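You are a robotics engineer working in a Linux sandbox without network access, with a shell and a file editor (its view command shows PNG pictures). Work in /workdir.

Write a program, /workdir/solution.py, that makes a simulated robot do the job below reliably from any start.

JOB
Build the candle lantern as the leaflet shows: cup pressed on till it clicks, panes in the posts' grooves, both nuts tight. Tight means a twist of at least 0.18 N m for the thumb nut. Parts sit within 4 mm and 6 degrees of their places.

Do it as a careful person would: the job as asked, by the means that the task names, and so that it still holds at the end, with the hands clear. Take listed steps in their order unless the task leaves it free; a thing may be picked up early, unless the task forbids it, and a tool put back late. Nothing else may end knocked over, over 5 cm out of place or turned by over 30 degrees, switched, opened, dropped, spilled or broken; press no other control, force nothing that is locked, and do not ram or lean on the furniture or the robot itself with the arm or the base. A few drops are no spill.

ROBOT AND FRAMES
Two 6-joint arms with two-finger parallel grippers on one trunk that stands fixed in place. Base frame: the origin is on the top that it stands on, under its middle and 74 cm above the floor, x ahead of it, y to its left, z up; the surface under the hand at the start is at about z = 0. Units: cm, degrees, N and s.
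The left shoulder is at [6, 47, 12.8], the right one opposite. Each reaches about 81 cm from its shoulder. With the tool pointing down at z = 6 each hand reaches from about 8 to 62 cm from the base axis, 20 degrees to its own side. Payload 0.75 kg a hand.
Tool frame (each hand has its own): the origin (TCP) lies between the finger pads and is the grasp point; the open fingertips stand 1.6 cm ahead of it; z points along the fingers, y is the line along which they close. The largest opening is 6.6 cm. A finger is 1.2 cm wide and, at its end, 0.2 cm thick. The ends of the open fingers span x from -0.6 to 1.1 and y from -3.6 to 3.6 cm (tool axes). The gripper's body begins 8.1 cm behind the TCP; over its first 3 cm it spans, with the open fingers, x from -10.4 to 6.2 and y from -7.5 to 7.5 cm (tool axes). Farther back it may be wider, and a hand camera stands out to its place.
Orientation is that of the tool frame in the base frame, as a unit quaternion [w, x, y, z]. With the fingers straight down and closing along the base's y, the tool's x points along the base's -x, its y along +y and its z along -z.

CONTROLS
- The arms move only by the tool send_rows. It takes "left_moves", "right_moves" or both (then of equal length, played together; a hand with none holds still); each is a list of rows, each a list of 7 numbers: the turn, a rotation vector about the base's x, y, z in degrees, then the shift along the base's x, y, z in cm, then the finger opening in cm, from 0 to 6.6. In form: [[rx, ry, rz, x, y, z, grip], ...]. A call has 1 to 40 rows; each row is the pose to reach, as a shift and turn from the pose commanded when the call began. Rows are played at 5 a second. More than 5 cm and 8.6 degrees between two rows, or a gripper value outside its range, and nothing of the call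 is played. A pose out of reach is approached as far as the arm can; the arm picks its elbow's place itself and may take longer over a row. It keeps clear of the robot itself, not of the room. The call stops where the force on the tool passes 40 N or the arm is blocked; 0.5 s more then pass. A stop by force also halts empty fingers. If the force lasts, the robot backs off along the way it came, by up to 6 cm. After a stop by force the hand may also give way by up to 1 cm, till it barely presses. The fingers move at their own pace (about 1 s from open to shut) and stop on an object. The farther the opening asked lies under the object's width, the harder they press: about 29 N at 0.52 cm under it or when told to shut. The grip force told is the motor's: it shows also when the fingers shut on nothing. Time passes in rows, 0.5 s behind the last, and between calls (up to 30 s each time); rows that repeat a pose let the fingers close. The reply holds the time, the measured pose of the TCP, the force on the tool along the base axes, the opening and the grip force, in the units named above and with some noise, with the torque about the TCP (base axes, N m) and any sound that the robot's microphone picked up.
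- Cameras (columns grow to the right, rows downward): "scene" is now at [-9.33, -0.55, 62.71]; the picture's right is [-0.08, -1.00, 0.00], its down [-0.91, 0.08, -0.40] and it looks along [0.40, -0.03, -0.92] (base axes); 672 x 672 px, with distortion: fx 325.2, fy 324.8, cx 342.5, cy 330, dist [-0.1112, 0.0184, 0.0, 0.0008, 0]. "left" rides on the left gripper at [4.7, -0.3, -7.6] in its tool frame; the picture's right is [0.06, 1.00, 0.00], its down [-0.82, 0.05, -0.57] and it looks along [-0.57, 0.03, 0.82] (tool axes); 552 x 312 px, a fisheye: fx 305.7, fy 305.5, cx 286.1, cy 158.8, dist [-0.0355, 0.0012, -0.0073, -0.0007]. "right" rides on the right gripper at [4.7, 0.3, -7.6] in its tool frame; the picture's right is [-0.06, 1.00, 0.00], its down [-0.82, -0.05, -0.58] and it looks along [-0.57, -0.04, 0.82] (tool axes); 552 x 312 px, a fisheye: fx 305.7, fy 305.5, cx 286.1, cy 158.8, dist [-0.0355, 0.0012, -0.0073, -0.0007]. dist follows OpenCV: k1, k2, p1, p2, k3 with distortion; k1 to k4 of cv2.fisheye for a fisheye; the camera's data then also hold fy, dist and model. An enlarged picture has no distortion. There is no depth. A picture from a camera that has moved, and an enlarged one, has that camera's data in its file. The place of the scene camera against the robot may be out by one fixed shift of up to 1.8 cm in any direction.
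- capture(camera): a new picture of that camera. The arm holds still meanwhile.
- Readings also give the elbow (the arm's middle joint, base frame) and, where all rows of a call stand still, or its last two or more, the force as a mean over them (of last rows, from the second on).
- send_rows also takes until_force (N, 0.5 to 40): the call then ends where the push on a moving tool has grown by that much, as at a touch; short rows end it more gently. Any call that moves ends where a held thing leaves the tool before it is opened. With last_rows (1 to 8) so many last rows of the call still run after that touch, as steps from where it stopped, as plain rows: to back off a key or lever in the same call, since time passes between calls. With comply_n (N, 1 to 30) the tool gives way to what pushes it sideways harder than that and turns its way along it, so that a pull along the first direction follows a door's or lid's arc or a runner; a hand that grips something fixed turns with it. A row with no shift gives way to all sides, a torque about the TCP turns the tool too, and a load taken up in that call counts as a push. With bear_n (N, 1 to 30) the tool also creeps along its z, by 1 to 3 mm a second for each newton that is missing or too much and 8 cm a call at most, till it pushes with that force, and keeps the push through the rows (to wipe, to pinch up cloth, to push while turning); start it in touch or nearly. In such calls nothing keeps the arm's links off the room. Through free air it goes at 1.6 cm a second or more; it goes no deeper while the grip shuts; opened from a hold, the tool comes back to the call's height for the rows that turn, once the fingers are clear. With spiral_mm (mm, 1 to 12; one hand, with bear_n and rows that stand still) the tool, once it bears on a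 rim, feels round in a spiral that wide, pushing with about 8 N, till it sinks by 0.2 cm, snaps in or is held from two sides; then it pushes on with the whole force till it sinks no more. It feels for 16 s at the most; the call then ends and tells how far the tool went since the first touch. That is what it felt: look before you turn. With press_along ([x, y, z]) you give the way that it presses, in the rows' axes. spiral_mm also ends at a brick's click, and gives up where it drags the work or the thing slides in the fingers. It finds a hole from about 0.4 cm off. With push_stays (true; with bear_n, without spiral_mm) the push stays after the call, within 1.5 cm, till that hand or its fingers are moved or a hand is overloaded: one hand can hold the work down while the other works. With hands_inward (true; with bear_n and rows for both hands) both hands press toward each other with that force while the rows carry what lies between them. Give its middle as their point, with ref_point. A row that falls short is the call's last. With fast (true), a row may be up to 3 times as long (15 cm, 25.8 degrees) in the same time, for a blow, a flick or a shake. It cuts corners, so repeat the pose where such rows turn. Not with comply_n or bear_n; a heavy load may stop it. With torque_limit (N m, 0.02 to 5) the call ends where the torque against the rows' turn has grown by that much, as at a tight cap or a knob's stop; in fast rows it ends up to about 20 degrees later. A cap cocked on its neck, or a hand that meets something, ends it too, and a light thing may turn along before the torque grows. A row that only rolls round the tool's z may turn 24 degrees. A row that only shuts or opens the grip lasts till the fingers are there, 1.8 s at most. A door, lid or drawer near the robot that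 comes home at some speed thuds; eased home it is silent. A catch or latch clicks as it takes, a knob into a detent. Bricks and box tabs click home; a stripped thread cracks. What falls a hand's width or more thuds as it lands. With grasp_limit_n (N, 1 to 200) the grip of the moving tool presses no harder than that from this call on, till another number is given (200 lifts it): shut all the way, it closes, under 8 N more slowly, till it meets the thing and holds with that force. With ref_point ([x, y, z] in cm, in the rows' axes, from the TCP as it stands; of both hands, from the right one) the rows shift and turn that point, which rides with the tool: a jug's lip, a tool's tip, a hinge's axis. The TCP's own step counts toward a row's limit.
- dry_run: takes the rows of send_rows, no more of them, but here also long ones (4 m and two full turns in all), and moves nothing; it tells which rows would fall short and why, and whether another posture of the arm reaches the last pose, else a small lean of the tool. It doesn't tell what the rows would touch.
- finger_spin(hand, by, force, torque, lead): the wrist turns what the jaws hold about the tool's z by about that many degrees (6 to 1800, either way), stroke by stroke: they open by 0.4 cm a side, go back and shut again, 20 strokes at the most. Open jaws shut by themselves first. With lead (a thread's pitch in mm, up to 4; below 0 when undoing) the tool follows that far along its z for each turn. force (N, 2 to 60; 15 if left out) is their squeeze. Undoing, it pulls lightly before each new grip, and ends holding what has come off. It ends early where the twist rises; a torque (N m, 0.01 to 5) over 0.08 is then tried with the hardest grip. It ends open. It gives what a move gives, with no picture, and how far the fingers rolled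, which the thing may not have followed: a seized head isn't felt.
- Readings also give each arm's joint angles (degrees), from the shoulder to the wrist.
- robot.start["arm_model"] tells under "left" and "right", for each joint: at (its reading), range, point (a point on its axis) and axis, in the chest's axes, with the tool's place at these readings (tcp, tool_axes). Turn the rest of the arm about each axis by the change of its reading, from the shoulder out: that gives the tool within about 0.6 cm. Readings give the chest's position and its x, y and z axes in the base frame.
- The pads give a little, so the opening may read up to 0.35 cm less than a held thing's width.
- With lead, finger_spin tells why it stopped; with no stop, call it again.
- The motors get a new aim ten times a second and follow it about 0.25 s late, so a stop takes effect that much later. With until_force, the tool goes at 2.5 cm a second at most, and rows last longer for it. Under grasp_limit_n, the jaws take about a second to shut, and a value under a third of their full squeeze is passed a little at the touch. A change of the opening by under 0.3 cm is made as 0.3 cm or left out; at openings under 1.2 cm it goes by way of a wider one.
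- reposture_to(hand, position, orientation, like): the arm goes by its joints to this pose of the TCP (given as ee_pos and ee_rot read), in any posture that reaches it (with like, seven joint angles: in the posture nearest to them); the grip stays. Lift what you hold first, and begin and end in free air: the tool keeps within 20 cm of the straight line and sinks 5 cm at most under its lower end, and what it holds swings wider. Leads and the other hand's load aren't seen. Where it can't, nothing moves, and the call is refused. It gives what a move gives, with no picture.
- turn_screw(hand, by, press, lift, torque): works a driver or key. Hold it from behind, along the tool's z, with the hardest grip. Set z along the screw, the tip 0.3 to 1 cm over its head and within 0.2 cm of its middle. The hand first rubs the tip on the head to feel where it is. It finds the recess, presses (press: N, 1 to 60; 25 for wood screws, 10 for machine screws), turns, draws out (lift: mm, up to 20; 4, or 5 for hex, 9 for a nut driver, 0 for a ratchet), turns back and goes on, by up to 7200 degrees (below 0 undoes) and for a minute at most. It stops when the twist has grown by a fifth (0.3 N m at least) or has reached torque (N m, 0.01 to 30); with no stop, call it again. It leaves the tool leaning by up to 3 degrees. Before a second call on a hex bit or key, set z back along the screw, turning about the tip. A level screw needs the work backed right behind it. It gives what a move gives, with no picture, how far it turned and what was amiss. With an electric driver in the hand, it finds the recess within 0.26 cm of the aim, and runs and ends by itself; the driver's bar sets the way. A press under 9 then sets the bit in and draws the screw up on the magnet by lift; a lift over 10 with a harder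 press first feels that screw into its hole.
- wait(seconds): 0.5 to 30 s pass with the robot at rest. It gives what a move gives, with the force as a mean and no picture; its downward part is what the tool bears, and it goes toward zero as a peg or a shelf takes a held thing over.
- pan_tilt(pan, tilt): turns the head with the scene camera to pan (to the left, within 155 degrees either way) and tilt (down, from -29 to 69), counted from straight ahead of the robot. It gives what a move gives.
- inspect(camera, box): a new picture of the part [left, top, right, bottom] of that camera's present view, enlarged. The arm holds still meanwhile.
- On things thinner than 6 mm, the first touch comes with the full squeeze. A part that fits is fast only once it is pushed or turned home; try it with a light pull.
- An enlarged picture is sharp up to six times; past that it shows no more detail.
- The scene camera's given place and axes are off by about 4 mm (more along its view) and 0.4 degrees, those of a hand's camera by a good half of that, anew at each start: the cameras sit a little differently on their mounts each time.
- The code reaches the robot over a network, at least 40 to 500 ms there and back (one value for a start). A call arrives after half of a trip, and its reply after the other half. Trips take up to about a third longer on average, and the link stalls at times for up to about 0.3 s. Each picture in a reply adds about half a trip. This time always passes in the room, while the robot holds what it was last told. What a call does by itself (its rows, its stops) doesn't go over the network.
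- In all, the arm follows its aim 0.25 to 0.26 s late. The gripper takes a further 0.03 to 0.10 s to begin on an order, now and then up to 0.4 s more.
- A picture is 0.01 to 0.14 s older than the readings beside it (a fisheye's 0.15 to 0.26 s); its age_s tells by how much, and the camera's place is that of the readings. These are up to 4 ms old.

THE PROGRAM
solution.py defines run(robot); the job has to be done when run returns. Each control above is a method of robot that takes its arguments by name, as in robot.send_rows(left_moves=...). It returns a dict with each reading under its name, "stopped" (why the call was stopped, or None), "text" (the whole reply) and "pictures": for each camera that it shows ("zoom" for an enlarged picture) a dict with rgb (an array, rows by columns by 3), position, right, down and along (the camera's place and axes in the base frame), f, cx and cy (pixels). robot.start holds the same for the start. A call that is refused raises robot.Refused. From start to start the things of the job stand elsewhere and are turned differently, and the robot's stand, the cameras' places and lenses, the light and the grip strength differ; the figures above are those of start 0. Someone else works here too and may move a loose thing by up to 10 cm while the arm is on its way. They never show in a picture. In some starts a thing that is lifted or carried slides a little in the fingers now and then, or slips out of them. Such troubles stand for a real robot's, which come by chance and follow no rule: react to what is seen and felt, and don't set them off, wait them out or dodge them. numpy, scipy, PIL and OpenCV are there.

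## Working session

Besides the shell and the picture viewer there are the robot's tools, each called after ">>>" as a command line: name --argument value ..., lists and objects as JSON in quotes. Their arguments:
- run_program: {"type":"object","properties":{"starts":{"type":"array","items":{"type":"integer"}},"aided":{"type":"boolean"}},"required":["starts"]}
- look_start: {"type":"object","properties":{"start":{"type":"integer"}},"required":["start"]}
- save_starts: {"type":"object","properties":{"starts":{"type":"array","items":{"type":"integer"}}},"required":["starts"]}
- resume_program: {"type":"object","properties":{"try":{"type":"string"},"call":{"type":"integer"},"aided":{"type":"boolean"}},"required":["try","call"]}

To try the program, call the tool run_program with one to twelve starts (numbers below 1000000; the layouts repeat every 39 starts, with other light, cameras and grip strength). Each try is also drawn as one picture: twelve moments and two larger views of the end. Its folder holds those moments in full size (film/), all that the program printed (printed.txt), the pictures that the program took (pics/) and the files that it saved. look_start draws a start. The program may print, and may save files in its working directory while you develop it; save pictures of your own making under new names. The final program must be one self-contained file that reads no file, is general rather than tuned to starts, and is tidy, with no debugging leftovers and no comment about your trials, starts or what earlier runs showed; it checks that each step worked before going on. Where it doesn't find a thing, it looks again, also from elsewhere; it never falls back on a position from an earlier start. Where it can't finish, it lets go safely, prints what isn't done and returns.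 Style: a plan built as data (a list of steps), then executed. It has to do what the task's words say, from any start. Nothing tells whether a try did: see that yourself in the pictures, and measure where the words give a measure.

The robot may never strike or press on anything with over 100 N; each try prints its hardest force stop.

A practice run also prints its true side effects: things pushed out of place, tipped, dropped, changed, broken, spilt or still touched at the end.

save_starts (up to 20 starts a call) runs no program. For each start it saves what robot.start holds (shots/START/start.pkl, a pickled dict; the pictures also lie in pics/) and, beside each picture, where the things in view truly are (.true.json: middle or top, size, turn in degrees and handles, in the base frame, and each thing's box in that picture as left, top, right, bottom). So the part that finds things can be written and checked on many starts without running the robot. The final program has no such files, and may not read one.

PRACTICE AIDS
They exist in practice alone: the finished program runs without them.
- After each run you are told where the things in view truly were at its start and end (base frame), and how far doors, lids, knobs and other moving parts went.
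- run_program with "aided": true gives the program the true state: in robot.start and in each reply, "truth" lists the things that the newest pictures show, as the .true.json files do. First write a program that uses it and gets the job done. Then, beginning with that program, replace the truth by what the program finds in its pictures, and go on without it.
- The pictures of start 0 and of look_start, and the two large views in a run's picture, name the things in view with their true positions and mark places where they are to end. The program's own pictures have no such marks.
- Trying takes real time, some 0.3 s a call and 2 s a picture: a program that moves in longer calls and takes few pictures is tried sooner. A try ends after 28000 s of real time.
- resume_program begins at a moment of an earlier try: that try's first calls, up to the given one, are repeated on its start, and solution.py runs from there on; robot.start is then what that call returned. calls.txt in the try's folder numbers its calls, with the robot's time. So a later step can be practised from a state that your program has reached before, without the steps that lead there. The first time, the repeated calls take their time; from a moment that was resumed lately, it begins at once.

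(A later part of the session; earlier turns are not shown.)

```bash
cd /workdir; sed -n 205,250p src/l_build.py; cat src/k_move.py
```

```text
        self.search(*LARGE, *[kind] * (not self.spare(kind)))
        self.stopped_over = False
        for _ in range(5):
            seat, parts = self.hardest(seats), self.spare(kind)
            if not parts or self.missing(BASE):
                raise Trouble(f"no {kind.name if self.base in self.things else 'base'} is to be seen")
            way = cheapest(self.way(part, self.base.pose @ seat.frame, seat.rise) for part in parts)
            if way:
                log('WAY', seat.name, way.arm.side, round(way.cost, 1))
                return self.take(way, seat)
            rest = [seat for seat in stage if seat.part is None]
            if not self.reaches(self.base.pose, rest) and not any(part.kind is TOP_FRAME for part in self.seated):
                self.place_base(rest)
            elif self.arms_for(seat, self.base.pose) and parts[0].parent is None:
                self.shift(*min(product(parts, self.arms_for(seat, self.base.pose)),
                                key=lambda pair: pair[1].linkage.stretch(pair[0].place)))
        raise Trouble(f"there is no way to bring the {kind.name} to its seat")

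    def swung(self, arm, seat):
        """How far any corner of the held part has moved in the fingers since it was last seen."""
        part, loose = arm.held, self.in_hand(arm, 2.5)
        fit = Fit(self.work_views(arm, part, seat.rack or self.base), [part], [loose], self.sight.screens()).search()
        way = length(apply(part.local, part.shape.cloud) - apply(loose.first, part.shape.cloud)).max()
        log('swung', round(way, 2), round(fit.quality(), 2), offset(part.local, loose.first))
        loose.undo()
        return way if fit.quality() > 0.4 else np.inf

    def insert(self, arm, seat):
        """Lower the held part through the seat's entries, feeling for them, until it rests."""
        rig, part = self.rig, arm.held

        def tool(height, shift=np.zeros(3)):
            return self.pose_of(seat) @ pose(shift + height * Z) @ inv(part.local)

        for _ in range(3):
            self.bring(arm, self.pose_of(seat) @ pose(seat.rise * Z))
            reached = all(arm.linkage.solve(tool(height), Linkage.STRETCH + 0.4) is not None for height in (0, seat.rise))
            if reached and self.sunk(part) < 0.55 * part.kind.overlap:
                break
            self.grip_anew(arm)
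        self.hover(arm, [tool(seat.rise + more) for more in (0.8, 0)])
        self.look_at_work(arm, part, 1.0, rack=seat.rack)
        rig.slide(arm, tool(seat.entries[0] + 0.7), 0.5)
        for entry in seat.entries:
            for probe in PROBES:
                if rig.creep(arm, tool(entry + 0.5), part.local[:3, 3], 0.4) > 0.6:


# ---------------------------------------------------------------- moving parts about

TILTS = (0, 15, -15, 30, -30, 42)
LEANS = (0, 6, -6, 12, -12)
LANTERN = lantern_shape()


class Way:
    """How a part gets somewhere: by which arm, with which pose of the tool on it, and to which pose."""

    def __init__(self, cost, part, arm, grip, goal):
        self.cost, self.part, self.arm, self.grip, self.goal = cost, part, arm, grip, goal


def cheapest(ways):
    return min((way for way in ways if way and way.cost < np.inf), key=lambda way: way.cost, default=None)


class Mover(Workshop):

    def grip_cost(self, space, kind, tool, rise):
        """How awkward it is to have the tool at a part, and to come and go there; infinite where it cannot be."""
        postures = []
        if apply(tool, space.hand.cloud)[:, 2].min() < 0.1:
            return np.inf
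        for frame in (tool, kind.clear_of(tool), shifted(tool, rise * Z)):
            postures.append(space.linkage.solve(frame))
            if postures[-1] is None or abs(postures[-1][5] - postures[0][5]) > 45:
                return np.inf
        clearance = min(space.clearance(joints, table=False) for joints in postures)
        if clearance < 0.2:
            return np.inf
        cramped = max(0, 12.5 - length((apply(tool, space.hand.cloud) - space.linkage.shoulder)[:, :2]).min())
        failures = sum(length(offset(tool, other) * [1, 1, 1, 0.1, 0.1, 0.1]) < 2 for other in space.arm.failed)
        return 1 / clearance + (postures[0][5] / 180)**2 + (postures[0][3] / 45)**2 + cramped / 2 + failures

    def way(self, part, goal, rise=2.5, tilts=LEANS):
        """The best way to take a part from where it stands to goal, turned any way that looks the same."""
        kind, ways = part.kind, []
        for arm in self.arms:
            space, costs = self.space(arm, [part, *self.rig.bodies()], opening=kind.opening), {}

            def cost(tool, height):
                key = (np.round(tool, 2) + 0.0).tobytes()
                if key not in costs:
                    costs[key] = self.grip_cost(space, kind, tool, height)
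                return costs[key]

            for tilt in tilts:
                for grip in kind.grips(tilt):
                    taking = cost(part.pose @ grip, self.lift_for(part)) + (tilt / 20)**2
                    for turn in np.arange(0, 360, kind.period) if taking < np.inf else ():
                        turned = goal @ flat(0, 0, turn)
                        ways.append(Way(taking + cost(turned @ grip, rise), part, arm, grip, turned))
                if cheapest(way for way in ways if way.arm is arm):
                    break
        return cheapest(ways)

    def takes(self, arm, part, frame, site):
        """Whether an arm could take a part at this pose from straight above, with the lantern built at a site."""
        space = self.space(arm, [part, *self.rig.bodies(), *self.family(self.base)],
                           [Body("lantern", LANTERN, site)], opening=part.kind.opening)
        return any(self.grip_cost(space, part.kind, frame @ grip, 2.5) < 1.5 for grip in part.kind.grips(0))

    def gets_at(self, part, also=()):
        """Whether some hand can take a part where it stands, also among further things."""
        spaces = [self.space(arm, [part, *self.rig.bodies()], also, opening=part.kind.opening) for arm in self.arms]
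        return any(self.grip_cost(space, part.kind, part.pose @ grip, 2.5) < np.inf
                   for tilt in TILTS for space in spaces for grip in part.kind.grips(tilt))

    def lift_for(self, part):
        return 3.5 if part.rack or part.parent else 2.5

    # ------------------------------------------------------------ taking and letting go

    def spot(self, arm, part, shift):
        """Look with an arm's camera at a part that stands in a rack or on the table, or lies askew."""
        views, bodies, loose = [self.sight.view(arm)], [part], [on_table(part, shift, 4 * shift)]
        if part.parent:
            bodies, loose = [part, part.parent], [Loose(part, 0.05, 1.0), on_table(part.parent, shift / 2, shift)]
        elif part.askew:
            views, loose = [*views, self.sight.view(None, outline_points([part]))], [anyhow(part, shift, 4 * shift)]
        if not self.sight.measure(arm, views, bodies, loose):
            if part.lost and (part.rack or part.fallen()):
                self.doubt(part)
            raise Trouble(f"the {part.name} is not where it was")
        if part.kind is CORNER_POST and part.parent and self.sight.find_grooves(views[0], part):
            raise Trouble("the post's grooves face another way")

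    def hover(self, arm, tools):
        """Go to the first of these poses that is in reach and clear of things."""
        self.park(self.other(arm))
        space = self.space(arm)
        postures = [arm.linkage.solve(tool, Linkage.STRETCH + 0.4) for tool in tools]
        self.go(arm, next((joints for joints in postures if space.clearance(joints) > 0.5), postures[-1]))

    def pick(self, way):
        part, arm, grip = way.part, way.arm, way.grip
        kind, rig = part.kind, self.rig
        arm.opening = kind.opening
        self.hover(arm, [kind.clear_of(part.pose @ grip, spare) for spare in (4.5, 3.0, 1.8, 0.8)])
        self.spot(arm, part, 0.6)
        arm.failed.append(part.pose @ grip)
        rig.slide(arm, kind.clear_of(part.pose @ grip, 0.5))
        rig.settle(arm, kind.clear_of(part.pose @ grip, 0.5), within=0.15)
        self.spot(arm, part, 0.15)
        tool = part.pose @ grip
        rig.slide(arm, tool @ pose(-0.8 * Z), 1.0)
        if rig.creep(arm, tool, step=0.4, way=tool[:3, 2]) > 0.4:
            raise Trouble(f"the fingers do not get round the {part.name}")
        rig.settle(arm, tool, within=0.1)
        self.close_on(arm, part, grip)

    def close_on(self, arm, part, grip):
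        """Shut the fingers on a part, and lift it."""
        kind, rig = part.kind, self.rig
        rig.grip([arm], 0.0)
        if not kind.width_in(grip) * 0.7 - 0.12 < arm.width < kind.width_in(grip) + 0.3:
            raise Trouble(f"the fingers missed the {part.name}")
        del arm.failed[-1:]
        lift, held_at = self.lift_for(part), pose(kind.point)
        slack = offset(inv(arm.hand.pose) @ part.pose @ grip @ held_at, held_at) * [1, 0, 1, 0, 1, 0]
        part.grip, part.home, part.askew = grip, (part.parent, part.local), False
        part.parent, arm.held = arm.hand, part
        part.local = moved(held_at, slack) @ inv(held_at) @ inv(grip)
        rig.slide(arm, shifted(arm.hand.pose, lift * Z), 0.8)

    def in_hand(self, arm, slack=1.0):
        """The held part, as loose as the fingers leave it; their pads keep a pane flat."""
        part = arm.held
        pivot, across = apply(inv(part.local), part.kind.point), min(slack, 0.6) if part.kind is GLASS else slack
        return Loose(part, (0.15 * slack, 0.04 * across, 0.15 * slack), (0.4 * across, 1.5 * slack, 0.4 * across), pivot,
                     arm.hand.pose[:3, :3])

    def sunk(self, part):
        """How far a held part has slid down from where it was gripped."""
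        return (apply(inv(part.local), part.kind.point) - apply(part.grip, part.kind.point))[2]

    def look_in_hand(self, arm):
        """Find how the held part lies in the fingers, where it may have slid down, swung or sagged."""
        part, pivot = arm.held, pose(arm.held.kind.point)
        points, first, down = outline_points([part]), part.local, -part.pose[2, :3]
        views = [self.sight.view(arm), self.sight.view(None, np.r_[points, points - part.kind.overlap * Z])]
        places = [first @ pose(drop * down) for drop in np.arange(0, part.kind.overlap, 0.9) - self.sunk(part)]
        quality = self.sight.likeliest(views, [part], places, lambda: self.in_hand(arm, 2.5))
        best = part.local
        for swing in [angle * side * axis for angle in (9, 18) for axis in (Y, X * 0.7) for side in (1, -1)]:
            if quality > 0.66:
                break
            places = [pivot @ pose(axes=rot(swing)) @ inv(pivot) @ best @ pose(drop * down) for drop in (0, 1.2, -1.2)]
            quality = self.sight.likeliest(views, [part], [part.local, *places], lambda: self.in_hand(arm, 2.5))
        log('INHAND', part.name, 'sunk %.2f' % self.sunk(part), offset(part.local, first), round(quality, 2))
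        if quality < 0.4:
            part.local = first
            raise Trouble(f"the {part.name} is not to be seen in the fingers")

    def bring(self, arm, goal):
        """Take the held part near a goal, with room under it in case it slides, and look how it lies."""
        part, sag = arm.held, arm.held.kind.overlap - self.sunk(arm.held) - 0.8
        self.park(self.other(arm))
        inward = unit((arm.linkage.shoulder - goal[:3, 3]) * [1, 1, 0])
        for room in (max(sag, 1.5), 0.0):
            space = self.space(arm, sag=room)
            postures = (arm.linkage.solve(shifted(goal, aside * inward + rise * Z) @ inv(part.local))
                        for aside in range(0, 21, 4) for rise in (room + 1.5, room + 0.5, room / 2, 0.0))
            try:
                route = space.route(next(joints for joints in postures if space.clearance(joints) > 1.2))
            except (Trouble, StopIteration):
                continue
            self.rig.travel({arm: route}, 3.5)
            break
        self.look_in_hand(arm)

    def lower(self, arm, goal):
        """Bring the held part down at goal till it rests there."""
        part = arm.held

        def tool(height):
            return shifted(goal, height * Z) @ inv(part.local)

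        self.bring(arm, shifted(goal, 3.5 * Z))
        self.hover(arm, [tool(3.5), tool(2.5)])
        self.rig.creep(arm, tool(0.8), part.local[:3, 3], 1.0)
        self.rig.creep(arm, tool(-1.0), part.local[:3, 3], 0.25)

    def release(self, arm, parent=None):
        """Open the fingers, and draw them back off the part."""
        part, tool, spare = arm.held, arm.hand.pose, 0.8 + max(0, -self.sunk(arm.held))
        part.attach(parent)
        arm.held = None
        self.rig.grip([arm], part.kind.opening)
        self.rig.settle(arm, tool, within=0.3)
        self.rig.slide(arm, part.kind.clear_of(tool, spare), 1.0)

    def put_down(self, arm, goal):
        part = arm.held
        self.lower(arm, goal)
        self.release(arm)
        part.pose = shifted(goal, (part.place - goal[:3, 3]) * [1, 1, 0])
        self.spot(arm, part, 0.4)

    def grip_anew(self, arm):
        """Stand the held part on the table, and slide the eased fingers back to where they had gripped it."""
        part, rig, space = arm.held, self.rig, self.space(arm, [arm.held])
        spots = (spot @ part.kind.resting(np.eye(3)) for spot in self.free_spots(part, arm))
        spot = next((spot for spot in spots if all(self.grip_cost(space, part.kind, spot @ grip, 3.5) < 3
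                                                   for grip in (part.grip, inv(part.local)))), None)
        if spot is None:
            raise Trouble(f"there is no room to grip the {part.name} anew")
        self.lower(arm, spot)
        tool = part.pose @ part.grip
        rig.grip([arm], 0.0, grasp_limit_n=1.5)
        try:
            rig.creep(arm, tool, step=0.4)
        finally:
            rig.grip([arm], 0.0, grasp_limit_n=200)
        part.local = inv(part.grip)
        rig.slide(arm, shifted(arm.hand.pose, 2.5 * Z), 0.8)

    # ------------------------------------------------------------ making room

    def free_spots(self, part, arm, keep_out=()):
        """Poses on the table where a part is in nobody's way and within an arm's easy reach, nearest first."""
        middle = 0.44 * self.other(self.glazier()).pedestal.place + 0.56 * self.glazier().pedestal.place + 10 * X
        places = np.mgrid[8:52:2.0, -50:50:2.0, 0:1].reshape(3, -1).T
        reach = arm.linkage.stretch(places + (part.kind.height + 4) * Z)
        easy = (reach < 57.5) & (length((places - arm.linkage.shoulder)[:, :2]) > 24)
        crowding = (17 + part.shape.bounds[1][0] / 1.5 - length(places - middle)).clip(0)
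        costs = length(places - part.place) + 8 * crowding + 3 * (reach - 53).clip(0)
        others = [(thing.shape.block_around if isinstance(thing, Part) else thing.shape, thing.pose)
                  for thing in self.things if thing not in (part, *self.rig.bodies())]
        others += [(BASE.shape.block_around, frame) for frame in keep_out]
        for place in places[easy][np.argsort(costs[easy])]:
            for turn in [0] if part.kind.round else (0, 45, 90, 135):
                frame = flat(*place[:2], yaw_of(part.pose) + turn)
                if self.sight.over_table(place, 8) and all(gap(part.shape.block_around, frame, *other) > 2.9
                                                           for other in others):
                    yield frame

    def shift(self, part, arm, keep_out=()):
        """Move a part to a free spot at which an arm can take it; keep_out are poses that the base will pass."""
        ways, tried = [], []
        for goal in self.free_spots(part, arm, keep_out):
            if (all(length(goal[:3, 3] - place) > 3.5 for place in tried)
                    and self.takes(arm, part, goal, keep_out[-1] if keep_out else self.base.pose)):
                tried.append(goal[:3, 3])
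                ways.append(self.way(part, goal, tilts=TILTS))
                if len(tried) == 20 or (cheapest(ways) and cheapest(ways).cost < 2 + len(tried) / 3):
                    break
        way = cheapest(ways)
        if not way:
            raise Trouble(f"there is no way to move the {part.name}")
        log('SHIFT', part.name, way.arm.side, round(way.cost, 1), part.place[:2].round(), way.goal[:2, 3])
        self.pick(way)
        self.put_down(way.arm, way.goal)

    # ------------------------------------------------------------ moving the base

    def look_at_base(self, arm):
        views = [self.sight.view(None, outline_points([self.base]))] + ([self.sight.view(arm)] if arm else [])
        if not self.sight.measure(arm, views, self.family(self.base), [on_table(self.base, 0.4, 1.5)]):
            raise Trouble("the base is not where it should be")

    def carry_base(self, carry):
        rig, base = self.rig, self.base
        for arm in self.arms:
            arm.opening = 3.0
            self.go(arm, arm.linkage.solve(carry.tool(arm, base.pose) @ pose(-5.5 * Z)))
            self.look_at_base(arm)
        for arm in self.arms:
            self.look_at_base(arm)
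            rig.slide(arm, carry.tool(arm, base.pose))
            rig.settle(arm, carry.tool(arm, base.pose), within=0.1)
        rig.grip(self.arms, 0.0)
        if any(abs(arm.width - 0.5) > 0.3 for arm in self.arms):
            raise Trouble("the fingers missed a rod")
        poses, paths = carry.poses, {}
        for arm in self.arms:
            slack = inv(carry.tool(arm, poses[0])) @ arm.hand.pose
            paths[arm] = [arm.linkage.solve(carry.tool(arm, frame) @ slack, 60) for frame in poses[1:]]
            if any(joints is None for joints in paths[arm]):
                raise Trouble(f"the {arm.side} hand does not reach")
        for leg, stride, end in ((slice(1), 0.5, 1), (slice(1, -1), 1.2, -2), (slice(-1, None), 0.4, -1)):
            rig.travel({arm: path[leg] for arm, path in paths.items()}, stride)
            base.pose = poses[end]
        rig.travel({arm: path[-1:] for arm, path in paths.items()})
        rig.grip(self.arms, 3.0)
        rig.travel({arm: [arm.linkage.solve(arm.hand.pose @ pose(-5.5 * Z))] for arm in self.arms}, 1.0)
        self.look_at_base(None)


class Carry:
    """A way for both hands to carry the base, each by the top of a rod, to another site."""

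    HOLDS = sorted(product((0, -25, 25), (35, 22, 52, 68)), key=lambda hold: abs(hold[0]) / 2 + abs(hold[1] - 35))

    def __init__(self, shop, site, side, turn, lift, turning):
        self.shop, self.site, self.turn, self.lift = shop, site, turn, lift
        self.sides, self.holds = dict(zip(shop.arms, (side, -side))), {}
        start, (early, late) = shop.base.pose, turning
        shift = site[:3, 3] - start[:3, 3]
        shares = np.linspace(0, 1, int(length(shift) / 2.5 + abs(turn) / 10) + 2)
        high = [moved(start, np.r_[shift * share + lift * Z, turn * np.clip((share - early) / (late - early), 0, 1) * Z])
                for share in shares]
        self.poses = [start, *high, shifted(high[-1], -lift * Z)]

    @classmethod
    def options(cls, shop, site):
        """The left hand takes the rod that ends up on its side."""
        turns = [(side, yaw_of(site) % 180 - 90 - wrap(yaw_of(shop.base.pose) - 90 * side)) for side in (1, -1)]
        for lift, (side, turn), turning in product((1.5, 3.5, 6.0), sorted(turns, key=lambda item: abs(item[1])),
                                                   ((0, 1), (0.5, 1), (0, 0.5))):
            if abs(turn) < 130:
                yield cls(shop, site, side, turn, lift, turning)

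    def tool(self, arm, base_pose, hold=None):
        """The tool at its rod; a hold is the fingers' heading against the arm's own, and their tilt."""
        place, (heading, tilt) = apply(base_pose, (self.sides[arm] * ROD, 0, ROD_TOP - 1.5)), hold or self.holds[arm]
        return pose(place, hand_down(bearing_of(arm, place) + heading, tilt)) @ pose((-PAD, 0, -0.2))

    def in_the_way(self):
        """The things that the base would come too near."""
        shop, found = self.shop, []
        for thing in shop.things:
            if thing not in shop.rig.bodies() and not thing.rides_on(shop.base):
                gaps = [gap(BASE.shape, frame, thing.shape, thing.pose) for frame in self.poses]
                if gaps[-1] < 1.3 or min(gaps[2:-1]) < min(1.2, gaps[1] - 0.05):
                    found.append(thing)
        return found

    def tracks(self, arm, without):
        """The holds that an arm can keep all the way, each with the poses of its tool."""
        shop, load, ends = self.shop, self.shop.family(self.shop.base), [self.poses[0], self.poses[-1]]
        space = shop.space(arm, [*load, *without, *shop.rig.bodies()], opening=3.0)
        for hold in self.HOLDS:
            tools = ([self.tool(arm, frame, hold) @ pose(-5.5 * Z) for frame in ends]
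                     + [self.tool(arm, frame, hold) for frame in self.poses])
            if (all(arm.linkage.allowed(arm.linkage.joints_told(tool, 57.5), 8) for tool in tools)
                    and all(gap(space.hand, tool, part.shape, frame @ part.local) > 0.5
                            for frame, tool in zip(ends + self.poses, tools) for part in load[1:])
                    and all(space.clearance(arm.linkage.solve(tool)) > 1.0 for tool in tools)):
                yield hold, tools

    def find_holds(self, without):
        """Choose holds with which the hands keep clear of each other; gives whether there are any."""
        hand, (left, right) = hand_shape(3.0), self.shop.arms
        for (one, tools), (other, others) in product(*[islice(self.tracks(arm, without), 5) for arm in (left, right)]):
            if all(gap(hand, a, hand, b) > 1.5 for a, b in zip(tools, others)):
                self.holds = {left: one, right: other}
                return True
        return False
```

```bash
cd /workdir; cat src/f_arm.py; cat src/h_sight.py
```

```text
# ---------------------------------------------------------------- moving the arms

class Trouble(Exception):
    """A step did not go as it should; it may be tried again."""


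class Play:
    """The dead bands of an arm's joints: how far an aim must lead its joint before friction lets it go."""

    HALF = np.array([0.17, 0.8, 0.38, 0.18, 0.26, 0.15])
    SCATTER = np.array([0.06, 0.15, 0.15, 0.08, 0.13, 0.1])

    def __init__(self):
        self.bands = np.c_[np.zeros(6), self.HALF]  # middle and half width
        self.doubt = np.array([np.diag([1.0, 0.1]) * half**2 for half in self.HALF])

    def lead(self, way):
        return self.bands[:, 0] + way * self.bands[:, 1]

    def learn(self, way, short, travel):
        """Take in how far the joints, last moving that way, have stopped short."""
        growth = np.c_[self.SCATTER**2 * (0.15 + travel / 2), self.HALF**2 * travel / 2000]
        doubt = self.doubt + growth[:, None] * np.eye(2)
        row = np.c_[np.ones(6), way]
        spread = np.einsum("jab,jb->ja", doubt, row)
        gain = np.abs(way)[:, None] * spread / (np.sum(spread * row, 1) + self.SCATTER**2)[:, None]
        self.bands = self.bands + gain * short[:, None]
        self.bands[:, 1] = self.bands[:, 1].clip(0.3 * self.HALF, 2 * self.HALF)
        self.doubt = doubt - gain[:, :, None] * spread[:, None]


class Arm:
    """One arm: where it is, what it was told, and what it holds."""

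    def __init__(self, start, side):
        self.side, self.linkage, self.play = side, Linkage(start, side), Play()
        self.hand = Body(side + " hand")
        self.limbs = [Body(side + " limb", limb_shape(3.2, span)) for span in self.linkage.lengths[:2]]
        self.pedestal = Body(side + " pedestal", pedestal_shape(), flat(*self.linkage.shoulder[:2]))
        self.note(start)
        self.mount = inv(self.linkage.told(self.joints)) @ camera_pose(start["pictures"][side])
        self.camera = Body(side + " camera", None, self.mount, self.hand)
        self.aim, self.way = self.joints, np.zeros(6)
        self.opening, self.held = WIDE, None
        self.failed = []  # poses of the tool at which a grip has not come about

    def note(self, reply):
        self.width, self.squeeze = reply[self.side + "_grip_width"], reply[self.side + "_grip_force"]
        self.force = np.array(reply[self.side + "_ft_force"])
        self.moment = np.array(reply[self.side + "_moment"])
        self.hand.shape = hand_shape(round(self.width, 1))
        self.stand(self.linkage.read(reply, self.side))

    def stand(self, joints):
        self.joints = joints
        self.hand.pose = self.linkage.real(joints)
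        for limb, frame in zip(self.limbs, self.linkage.limb_poses(joints)):
            limb.pose = frame

    def aims(self, path):
        """Aims that lead the joints along a path: they go to the middle of the joints' play, then ahead of the joints."""
        at, aims = self.joints, []
        self.way = np.zeros(6)
        for joints in (at, *path):
            self.way, at = (self.way + (joints - at) / 0.06).clip(-1, 1), joints
            aims.append(joints + self.play.lead(self.way))
        return aims

    def rows(self, aims, openings=None):
        origin = self.linkage.told(self.aim)
        return [[*np.roll(offset(self.linkage.told(aim), origin), 3).tolist(), opening]
                for aim, opening in zip(aims, openings or [self.opening] * len(aims))]

    def line(self, goal, start=None):
        """Joint angles along the straight way to goal, or None where a part of it is out of reach."""
        start = self.hand.pose if start is None else start
        step = offset(goal, start)
        count = int(max(length(step[:3]) / 1.5, length(step[3:]) / 5)) + 1
        path = [self.linkage.solve(moved(start, step * k / count), self.linkage.STRETCH + 0.5)
                for k in range(1, count + 1)]
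        return None if any(joints is None for joints in path) else path


def spread(paths, stride):
    """Paths that are played together ({arm: postures}) in steps of stride cm at most, without their starts."""
    dense = {arm: [] for arm in paths}
    for legs in zip(*map(pairwise, paths.values())):
        count = max(arm.linkage.rows_for(*leg, stride) for arm, leg in zip(paths, legs))
        for arm, leg in zip(paths, legs):
            dense[arm] += list(np.linspace(*leg, count + 1)[1:])
    return dense


class Rig:
    """The robot's controls, with both arms kept track of."""

    def __init__(self, robot):
        self.robot = robot
        self.left, self.right = self.arms = [Arm(robot.start, side) for side in ("left", "right")]
        self.heard = ""

    def bodies(self):
        return [body for arm in self.arms for body in (arm.hand, *arm.limbs)]

    def note(self, reply):
        for arm in self.arms:
            arm.note(reply)
        self.heard += "".join(line for line in reply["text"].splitlines() if line.startswith("heard"))
        return reply

    def send(self, aims, openings=None, **options):
        """Give the arms their aims ({arm: joint angles}), one a row."""
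        moves = {arm.side + "_moves": arm.rows(path, openings) for arm, path in aims.items()}
        reply = self.note(self.robot.send_rows(**moves, **options))
        for arm, path in aims.items():
            arm.aim = path[-1]
            if reply["stopped"] or "out of reach" in reply["text"]:
                arm.aim, arm.way = arm.joints, np.zeros(6)
        return reply["stopped"]

    def drive(self, paths, stride=3.0, **options):
        """Lead arms together along their paths, at about stride cm a row; gives why they stopped, if they did."""
        paths = spread({arm: [arm.joints, *path] for arm, path in paths.items()}, stride)
        total = max(map(len, paths.values()))
        for first in range(0, total, 28):
            legs = {arm: [arm.joints, *path[first:first + 28]] for arm, path in paths.items()}
            aims = spread({arm: [arm.aim, *arm.aims(leg[1:])] for arm, leg in legs.items()}, 4.1)
            rest = 2 * (first + 28 >= total)
            stopped = self.send({arm: path + path[-1:] * rest for arm, path in aims.items()}, **options)
            if stopped:
                return stopped
            for arm, leg in legs.items():
                arm.play.learn(arm.way, leg[-1] - arm.joints, length(leg[-1] - leg[0]))
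        return None

    def travel(self, paths, stride=3.0):
        if self.drive(paths, stride):
            raise Trouble("a move was cut short")

    def grip(self, arms, opening, **options):
        for arm in arms:
            arm.opening = opening
        self.drive({arm: [arm.joints] for arm in arms}, **options)

    def ease(self, arm):
        """Take the aims to the middle of the joints' play, so that the arm neither pushes nor drifts when shaken."""
        self.drive({arm: [arm.joints]})

    def roll(self, arm, moves, **options):
        """Roll the tool and work the fingers, and leave the other joints be; moves are (turn, opening), one a row."""
        turns, openings = zip(*moves)
        arm.opening = openings[-1]
        return self.send({arm: [arm.aim + turn * np.eye(6)[5] for turn in np.cumsum(turns)]}, openings, **options)

    def push(self, arm, joints, force):
        """From a posture in touch with something, push straight down on it with about a force."""
        lead = arm.linkage.give(joints, -force * Z)
        aim = joints + arm.play.lead((lead * Linkage.STIFFNESS).clip(-1, 1)) + lead
        return self.send({arm: spread({arm: [arm.aim, aim]}, 0.5)[arm] + [aim] * 3})

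    def bear(self, arm, goal, force, stride):
        """Lead the tool straight to goal while it pushes with about a force."""
        path = arm.line(goal)
        if path is None:
            raise Trouble(f"the {arm.side} hand does not reach")
        self.lean(arm, path, force, stride)

    def lean(self, arm, path, force, stride):
        """Lead an arm through postures while its tool pushes with about a force."""
        aims = [aim + arm.linkage.give(joints, force) for aim, joints in zip(arm.aims(path)[1:], path)]
        aims = spread({arm: [arm.aim, *aims]}, stride)[arm] + aims[-1:] * 2
        if any(self.send({arm: aims[first:first + 40]}) for first in range(0, len(aims), 40)):
            raise Trouble("a push was cut short")

    def rub(self, arm, goal, radius, force):
        """Lead the tool twice round a small circle about goal, while it bears down with about a force."""
        circle = ring(radius, 0, sides=12)
        path = [arm.linkage.solve(shifted(goal, shift), 60) for shift in (*circle, *circle[::-1], 0 * Z)]
        if any(joints is None for joints in path):
            raise Trouble(f"the {arm.side} hand does not reach")
        self.lean(arm, path, -force * Z, 1.0)

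    def slide(self, arm, goal, stride=1.5):
        """Take the tool straight to goal."""
        path = arm.line(goal)
        if path is None:
            raise Trouble(f"the {arm.side} hand does not reach")
        self.travel({arm: path}, stride)

    def nudge(self, arm, goal, point, shift):
        """Shift a point of the tool, and take back a part of the tool's turn from goal."""
        at = arm.hand.pose @ pose(point)
        turn = offset(goal, at)[3:]
        roll = (turn @ at[:3, 2]) * at[:3, 2]
        turn = turn * (length(turn - roll) > 0.5) + roll * (length(turn - roll) <= 0.5) * (length(roll) > 0.12)
        self.slide(arm, moved(at, np.r_[shift, 0.6 * turn]) @ pose(-np.asarray(point)))

    def settle(self, arm, goal, point=(0, 0, 0), within=0.08, tries=6):
        """Correct until a point of the tool is where it belongs at goal."""
        for _ in range(tries):
            miss = apply(goal, point) - apply(arm.hand.pose, point)
            if length(miss * [1, 1, 0.4]) < within:
                break
            self.nudge(arm, goal, point, miss)

    def creep(self, arm, goal, point=(0, 0, 0), step=0.3, push=7.0, way=-Z):
        """Go along way to goal in small steps, or till the resistance has grown by push; gives the way left."""
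        free, bands, stalls, touched = [], arm.play.bands, 0, False
        while True:
            before = apply(arm.hand.pose, point)
            miss = apply(goal, point) - before
            left = miss @ way
            if left < 0.1 or stalls > push / 3 or (touched and free and -arm.force @ way > np.median(free) + push):
                arm.play.bands = bands
                return left
            ahead = np.clip(left, 0.15, step)
            self.nudge(arm, goal, point, (stalls == 0) * 0.8 * (miss - left * way) + ahead * way)
            stalls = 0 if (apply(arm.hand.pose, point) - before) @ way > 0.45 * ahead else stalls + 1
            touched = bool(stalls or (touched and free and -arm.force @ way > np.median(free) + 3))
            if not touched:
                free.append(-arm.force @ way)
                bands = arm.play.bands


# ---------------------------------------------------------------- looking

def on_table(body, shift, turn):
    """A thing that stands flat may be out along the table and about the vertical only."""
    return Loose(body, (shift, shift, 0), (0, 0, 0 if body.kind.round and abs(body.pose[2, 2]) > 0.9 else turn))


def outline_points(bodies):
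    return np.vstack([apply(body.pose, body.shape.cloud[::3]) for body in bodies])


class Sight:
    """Takes pictures, and corrects the poses of things, hands and cameras by them."""

    GOOD = 0.5  # the least quality of a fit that is believed

    def __init__(self, rig, things):
        self.rig, self.things = rig, things
        pictures = rig.robot.start["pictures"]
        self.lenses = {name: Lens(pictures[name]) for name in ("scene", "left", "right")}
        self.head = Body("scene camera", None, camera_pose(pictures["scene"]))
        self.table = None

    def view(self, arm=None, points=None):
        """A picture from an arm's camera, or else the scene camera; enlarged around points where they are given."""
        name, camera = (arm.side, arm.camera) if arm else ("scene", self.head)
        if points is None:
            picture = self.rig.robot.capture(camera=name)["pictures"][name]
        else:
            lens = self.lenses[name]
            pixels = lens.project(apply(inv(camera.pose), points))
            low, high = pixels.min(0), pixels.max(0)
            side = int(np.clip((high - low).max() + 24, lens.size.max() / 6, lens.size.min()))
            corner = np.clip((low + high - side) / 2, 0, lens.size - side).astype(int)
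            box = [*corner.tolist(), *(corner + side).tolist()]
            picture = self.rig.robot.inspect(camera=name, box=box)["pictures"]["zoom"]
        if arm:
            arm.stand(arm.linkage.sharpen(arm.joints, camera_pose(picture) @ inv(arm.mount)))
        return View(picture, camera, () if arm else self.rig.bodies())

    def turn_head(self, pan, tilt):
        self.rig.note(self.rig.robot.pan_tilt(pan=pan, tilt=tilt))
        self.head.pose = camera_pose(self.rig.robot.capture(camera="scene")["pictures"]["scene"])

    def screens(self):
        return [thing for thing in self.things if thing.name != "mast"]

    def measure(self, arm, views, bodies, loose, least=GOOD, rest=0.0):
        """Fit bodies to the views, with the arm's hand loose too.

        A fit that is poorer than least for the first body, or than rest for the others, changes nothing and gives None.
        """
        if arm:
            loose = [Loose(arm.hand, doubt=arm.linkage.expect(arm.joints)), *loose]
        fit = Fit(views, bodies, loose, self.screens()).search()
        if fit.quality(bodies[0]) < least or fit.quality(*bodies[1:]) < rest:
            for item in loose:
                item.undo()
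            return None
        if arm:
            root = loose[0].root
            arm.linkage.learn(arm.joints, arm.hand.pose, root @ fit.doubt[:6, :6] @ root.T)
            arm.stand(arm.joints)
        return fit

    def likeliest(self, views, bodies, places, loosen):
        """Of some poses that the first body may have on its parent, take the one that fits best; gives its quality."""
        part, ranked = bodies[0], []
        for part.local in places:
            ranked.append((Fit(views, bodies, [loosen()], self.screens()).search(600, 2).quality(), part.local))
        quality, part.local = max(ranked, key=lambda item: item[0])
        return quality

    def find_fingers(self, arm, views):
        """Correct the place of a hand's camera by where it sees the open fingers."""
        fingers = Body("fingers", finger_outline(), parent=arm.hand)
        arm.camera.local = arm.mount
        return Fit(views, [fingers], [Loose(arm.camera, 0.2, 0.25)]).search().quality()

    def find_table(self, view):
        """Note the table's outline, and the leaflet that stands on it."""
        rims = [view.on_level(patch, 0)[:, :2] for patch in view.patches(view.tint("grey", self.things))]
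        rims = [rim for rim in rims if np.all(np.abs(np.median(rim, 0) - (40, 0)) < (32, 62))]
        if not rims:
            raise Trouble("the table is not to be seen")
        self.table = ConvexHull(np.vstack(rims)).equations
        for sheet in view.patches(view.tint("white", self.things))[:1]:
            corners = sheet[np.argmax(sheet @ np.transpose(CORNERS), 0)]
            site = least_squares(lambda site: (view.project(apply(flat(*site), LEAFLET)) - corners).ravel(),
                                 (60, 10, 0), loss="soft_l1").x
            self.things.append(Body("leaflet", leaflet_shape(), flat(*site)))

    def over_table(self, places, margin=0.0):
        return np.all(places[..., :2] @ self.table[:, :2].T + self.table[:, 2] < -margin, -1)

    def guesses(self, view, bodies, lean, count=14):
        """Poses at which a part, at a lean and with its load, fills a patch of its colour that is not accounted for."""
        kind, covered = bodies[0].kind, view.cover(self.things)
        patches = [(kind.shape.filling, kind.tint)]
        if stock := [body for body in bodies[1:] if body.rack]:
            points = np.vstack([apply(body.local, body.shape.filling[:32]) for body in stock])
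            patches.append((points[points[:, 2] > 7], stock[0].kind.tint))
        patches = [(points, np.where(covered, 0.3, view.tint(tint, self.things))) for points, tint in patches]
        free = patches[0][1] == 1
        period, stance = 360 if lean % 180 else kind.period, kind.resting(rot(lean * X))
        yaws = [0] if period == 15 else np.arange(-period / 2, period / 2, 15 if lean else 6)
        cloud = apply(stance, kind.shape.cloud)[:, :2]
        middle, half = (cloud.max(0) + cloud.min(0)) / 2, np.ptp(cloud, axis=0) / 2
        step = np.clip(half.max() / 6, 0.5, 2.0) * (0.5 if kind is STRAP else 1)
        places = np.mgrid[-12:72:step, -70:70:step, 0:1].reshape(3, -1).T
        places = places[view.shows(places) & self.over_table(places, 2.0)]
        rim = oblong(*half + 0.9, 0.8, *middle)
        rim = np.concatenate(np.linspace(rim, np.roll(rim, 1, 0), 6, endpoint=False))
        found = []
        for yaw in yaws:
            turned, outer = flat(0, 0, yaw) @ stance, apply(flat(0, 0, yaw), rim)
            likely = places[view.read(free, places[:, None] + apply(turned, kind.shape.filling[:6])).sum(1) > 1]
            in_front = 0.1 + ((likely - view.camera.place)[:, :2] @ outer[:, :2].T < 0)
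            fills = [view.read(layer, likely[:, None] + apply(turned, points)).mean(1) for points, layer in patches]
            scores = np.mean(fills, 0) - np.sum(view.read(free, likely[:, None] + outer) * in_front, 1) / in_front.sum(1)
            found += [(scores[k], *likely[k, :2], yaw) for k in np.argsort(-scores)[:300] if scores[k] > 0.45]
        frames, standing = [], [thing for thing in self.things if isinstance(thing, Part)]
        for score, x, y, yaw in sorted(found, reverse=True):
            frame = flat(x, y, yaw)
            if any(length((x, y) - other[:2, 3]) < 2.2 and abs(wrap(yaw - yaw_of(other), period)) < 15 + lean / 9
                   for _, other in frames):
                continue
            if (self.over_table(apply(frame, oblong(*half, 0, *middle))).all()
                    and all(gap(kind.shape, frame @ stance, thing.shape, thing.pose) > -1.0 for thing in standing)):
                frames.append((score, frame))
                if len(frames) == count:
                    break
        return [(score, frame @ stance) for score, frame in frames]

    def find(self, arm, view, bodies, leans):
        """Look in a view for a part and what rides on it; a small one is made sure of in an enlarged picture."""
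        part, before, found = bodies[0], bodies[0].pose, []
        for lean in leans:
            ranked = []
            for score, frame in self.guesses(view, bodies, lean):
                turns = 0 if lean else round((yaw_of(before) - yaw_of(frame)) / part.kind.period)
                part.pose = frame @ flat(0, 0, turns * part.kind.period)
                quality = Fit([view], bodies, [on_table(part, 0.8, 3 + lean / 15)], self.screens()).search(800, 2).quality()
                if quality > 0.42:
                    log(part.name, lean, round(score, 2), round(quality, 2), part.place[:2], yaw_of(part.pose).round())
                    ranked.append((quality + score / 2, part.pose))
                if quality > 0.8:
                    break
            for _, part.pose in sorted(ranked, key=lambda item: -item[0])[:4 if lean % 180 else 2]:
                if part.kind.stock:
                    pitch = part.kind.stock[1][1][:3, 3] - part.kind.stock[0][1][:3, 3]
                    places = [part.pose @ pose(slots * pitch) for slots in (0, -1, 1, -2, 2)]
                    self.likeliest([view], bodies, places, lambda: on_table(part, 0.4, 1.5))
                if part.kind in LARGE:
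                    return True
                close = self.view(arm, outline_points(bodies))
                quality = Fit([close], bodies, [on_table(part, 0.4, 1.5 + lean / 15)], self.screens()).search().quality()
                log('   close', part.name, lean, round(quality, 2), part.place[:2])
                if quality > self.GOOD:
                    found.append((quality, part.pose))
                if quality > 0.8:
                    break
        part.pose = max(found, key=lambda item: item[0], default=(0, before))[1]
        return bool(found)

    def still_there(self, view, bodies):
        """Whether a view bears out a part where it stood, or hides it."""
        loose = on_table(bodies[0], 0.3, 1.0)
        fit = Fit([view], bodies, [loose], self.screens()).search(500, 2)
        shown = np.mean(view.shows(outline_points(bodies), set(self.screens()) - set(bodies)))
        log('still', bodies[0].name, round(fit.quality(), 2), round(shown, 2), loose.strain()[:2] * 0.3)
        if shown < 0.5 or length(loose.strain()) < 1:
            loose.undo()
        return shown < 0.5 or fit.quality() > 0.45

    def find_head(self, anchors):
        """Correct the scene camera's height and lean by how the large things stand on the table."""
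        views = [self.view(None, outline_points([anchor])) for anchor in anchors]
        for _ in range(3):
            loose = [Loose(self.head, (0, 0, 0.8), (0.5, 0.5, 0)), *[on_table(anchor, 1, 1) for anchor in anchors]]
            fit = Fit(views, anchors, loose, self.screens()).refine((6, 4, 3, 2, 1.5, 1))
        return fit.quality()

    def find_grooves(self, view, post):
        """Of a post's four ways round, take the one whose grooves the picture shows; gives whether that is news."""
        first, shown = post.local, []
        for turn in range(0, 360, 90):
            post.local = first @ flat(0, 0, turn)
            fit = Fit([view], [post], [Loose(post, 0.05, 0.5)], self.screens()).refine((2, 1.5, 1))
            shown.append(fit.support[post] - 0.35 * fit.seen[post])
        post.local = first @ flat(0, 0, 90 * np.argmax(shown))
        log('grooves', np.array(shown), yaw_of(post.pose))
        return np.argmax(shown) > 0
```

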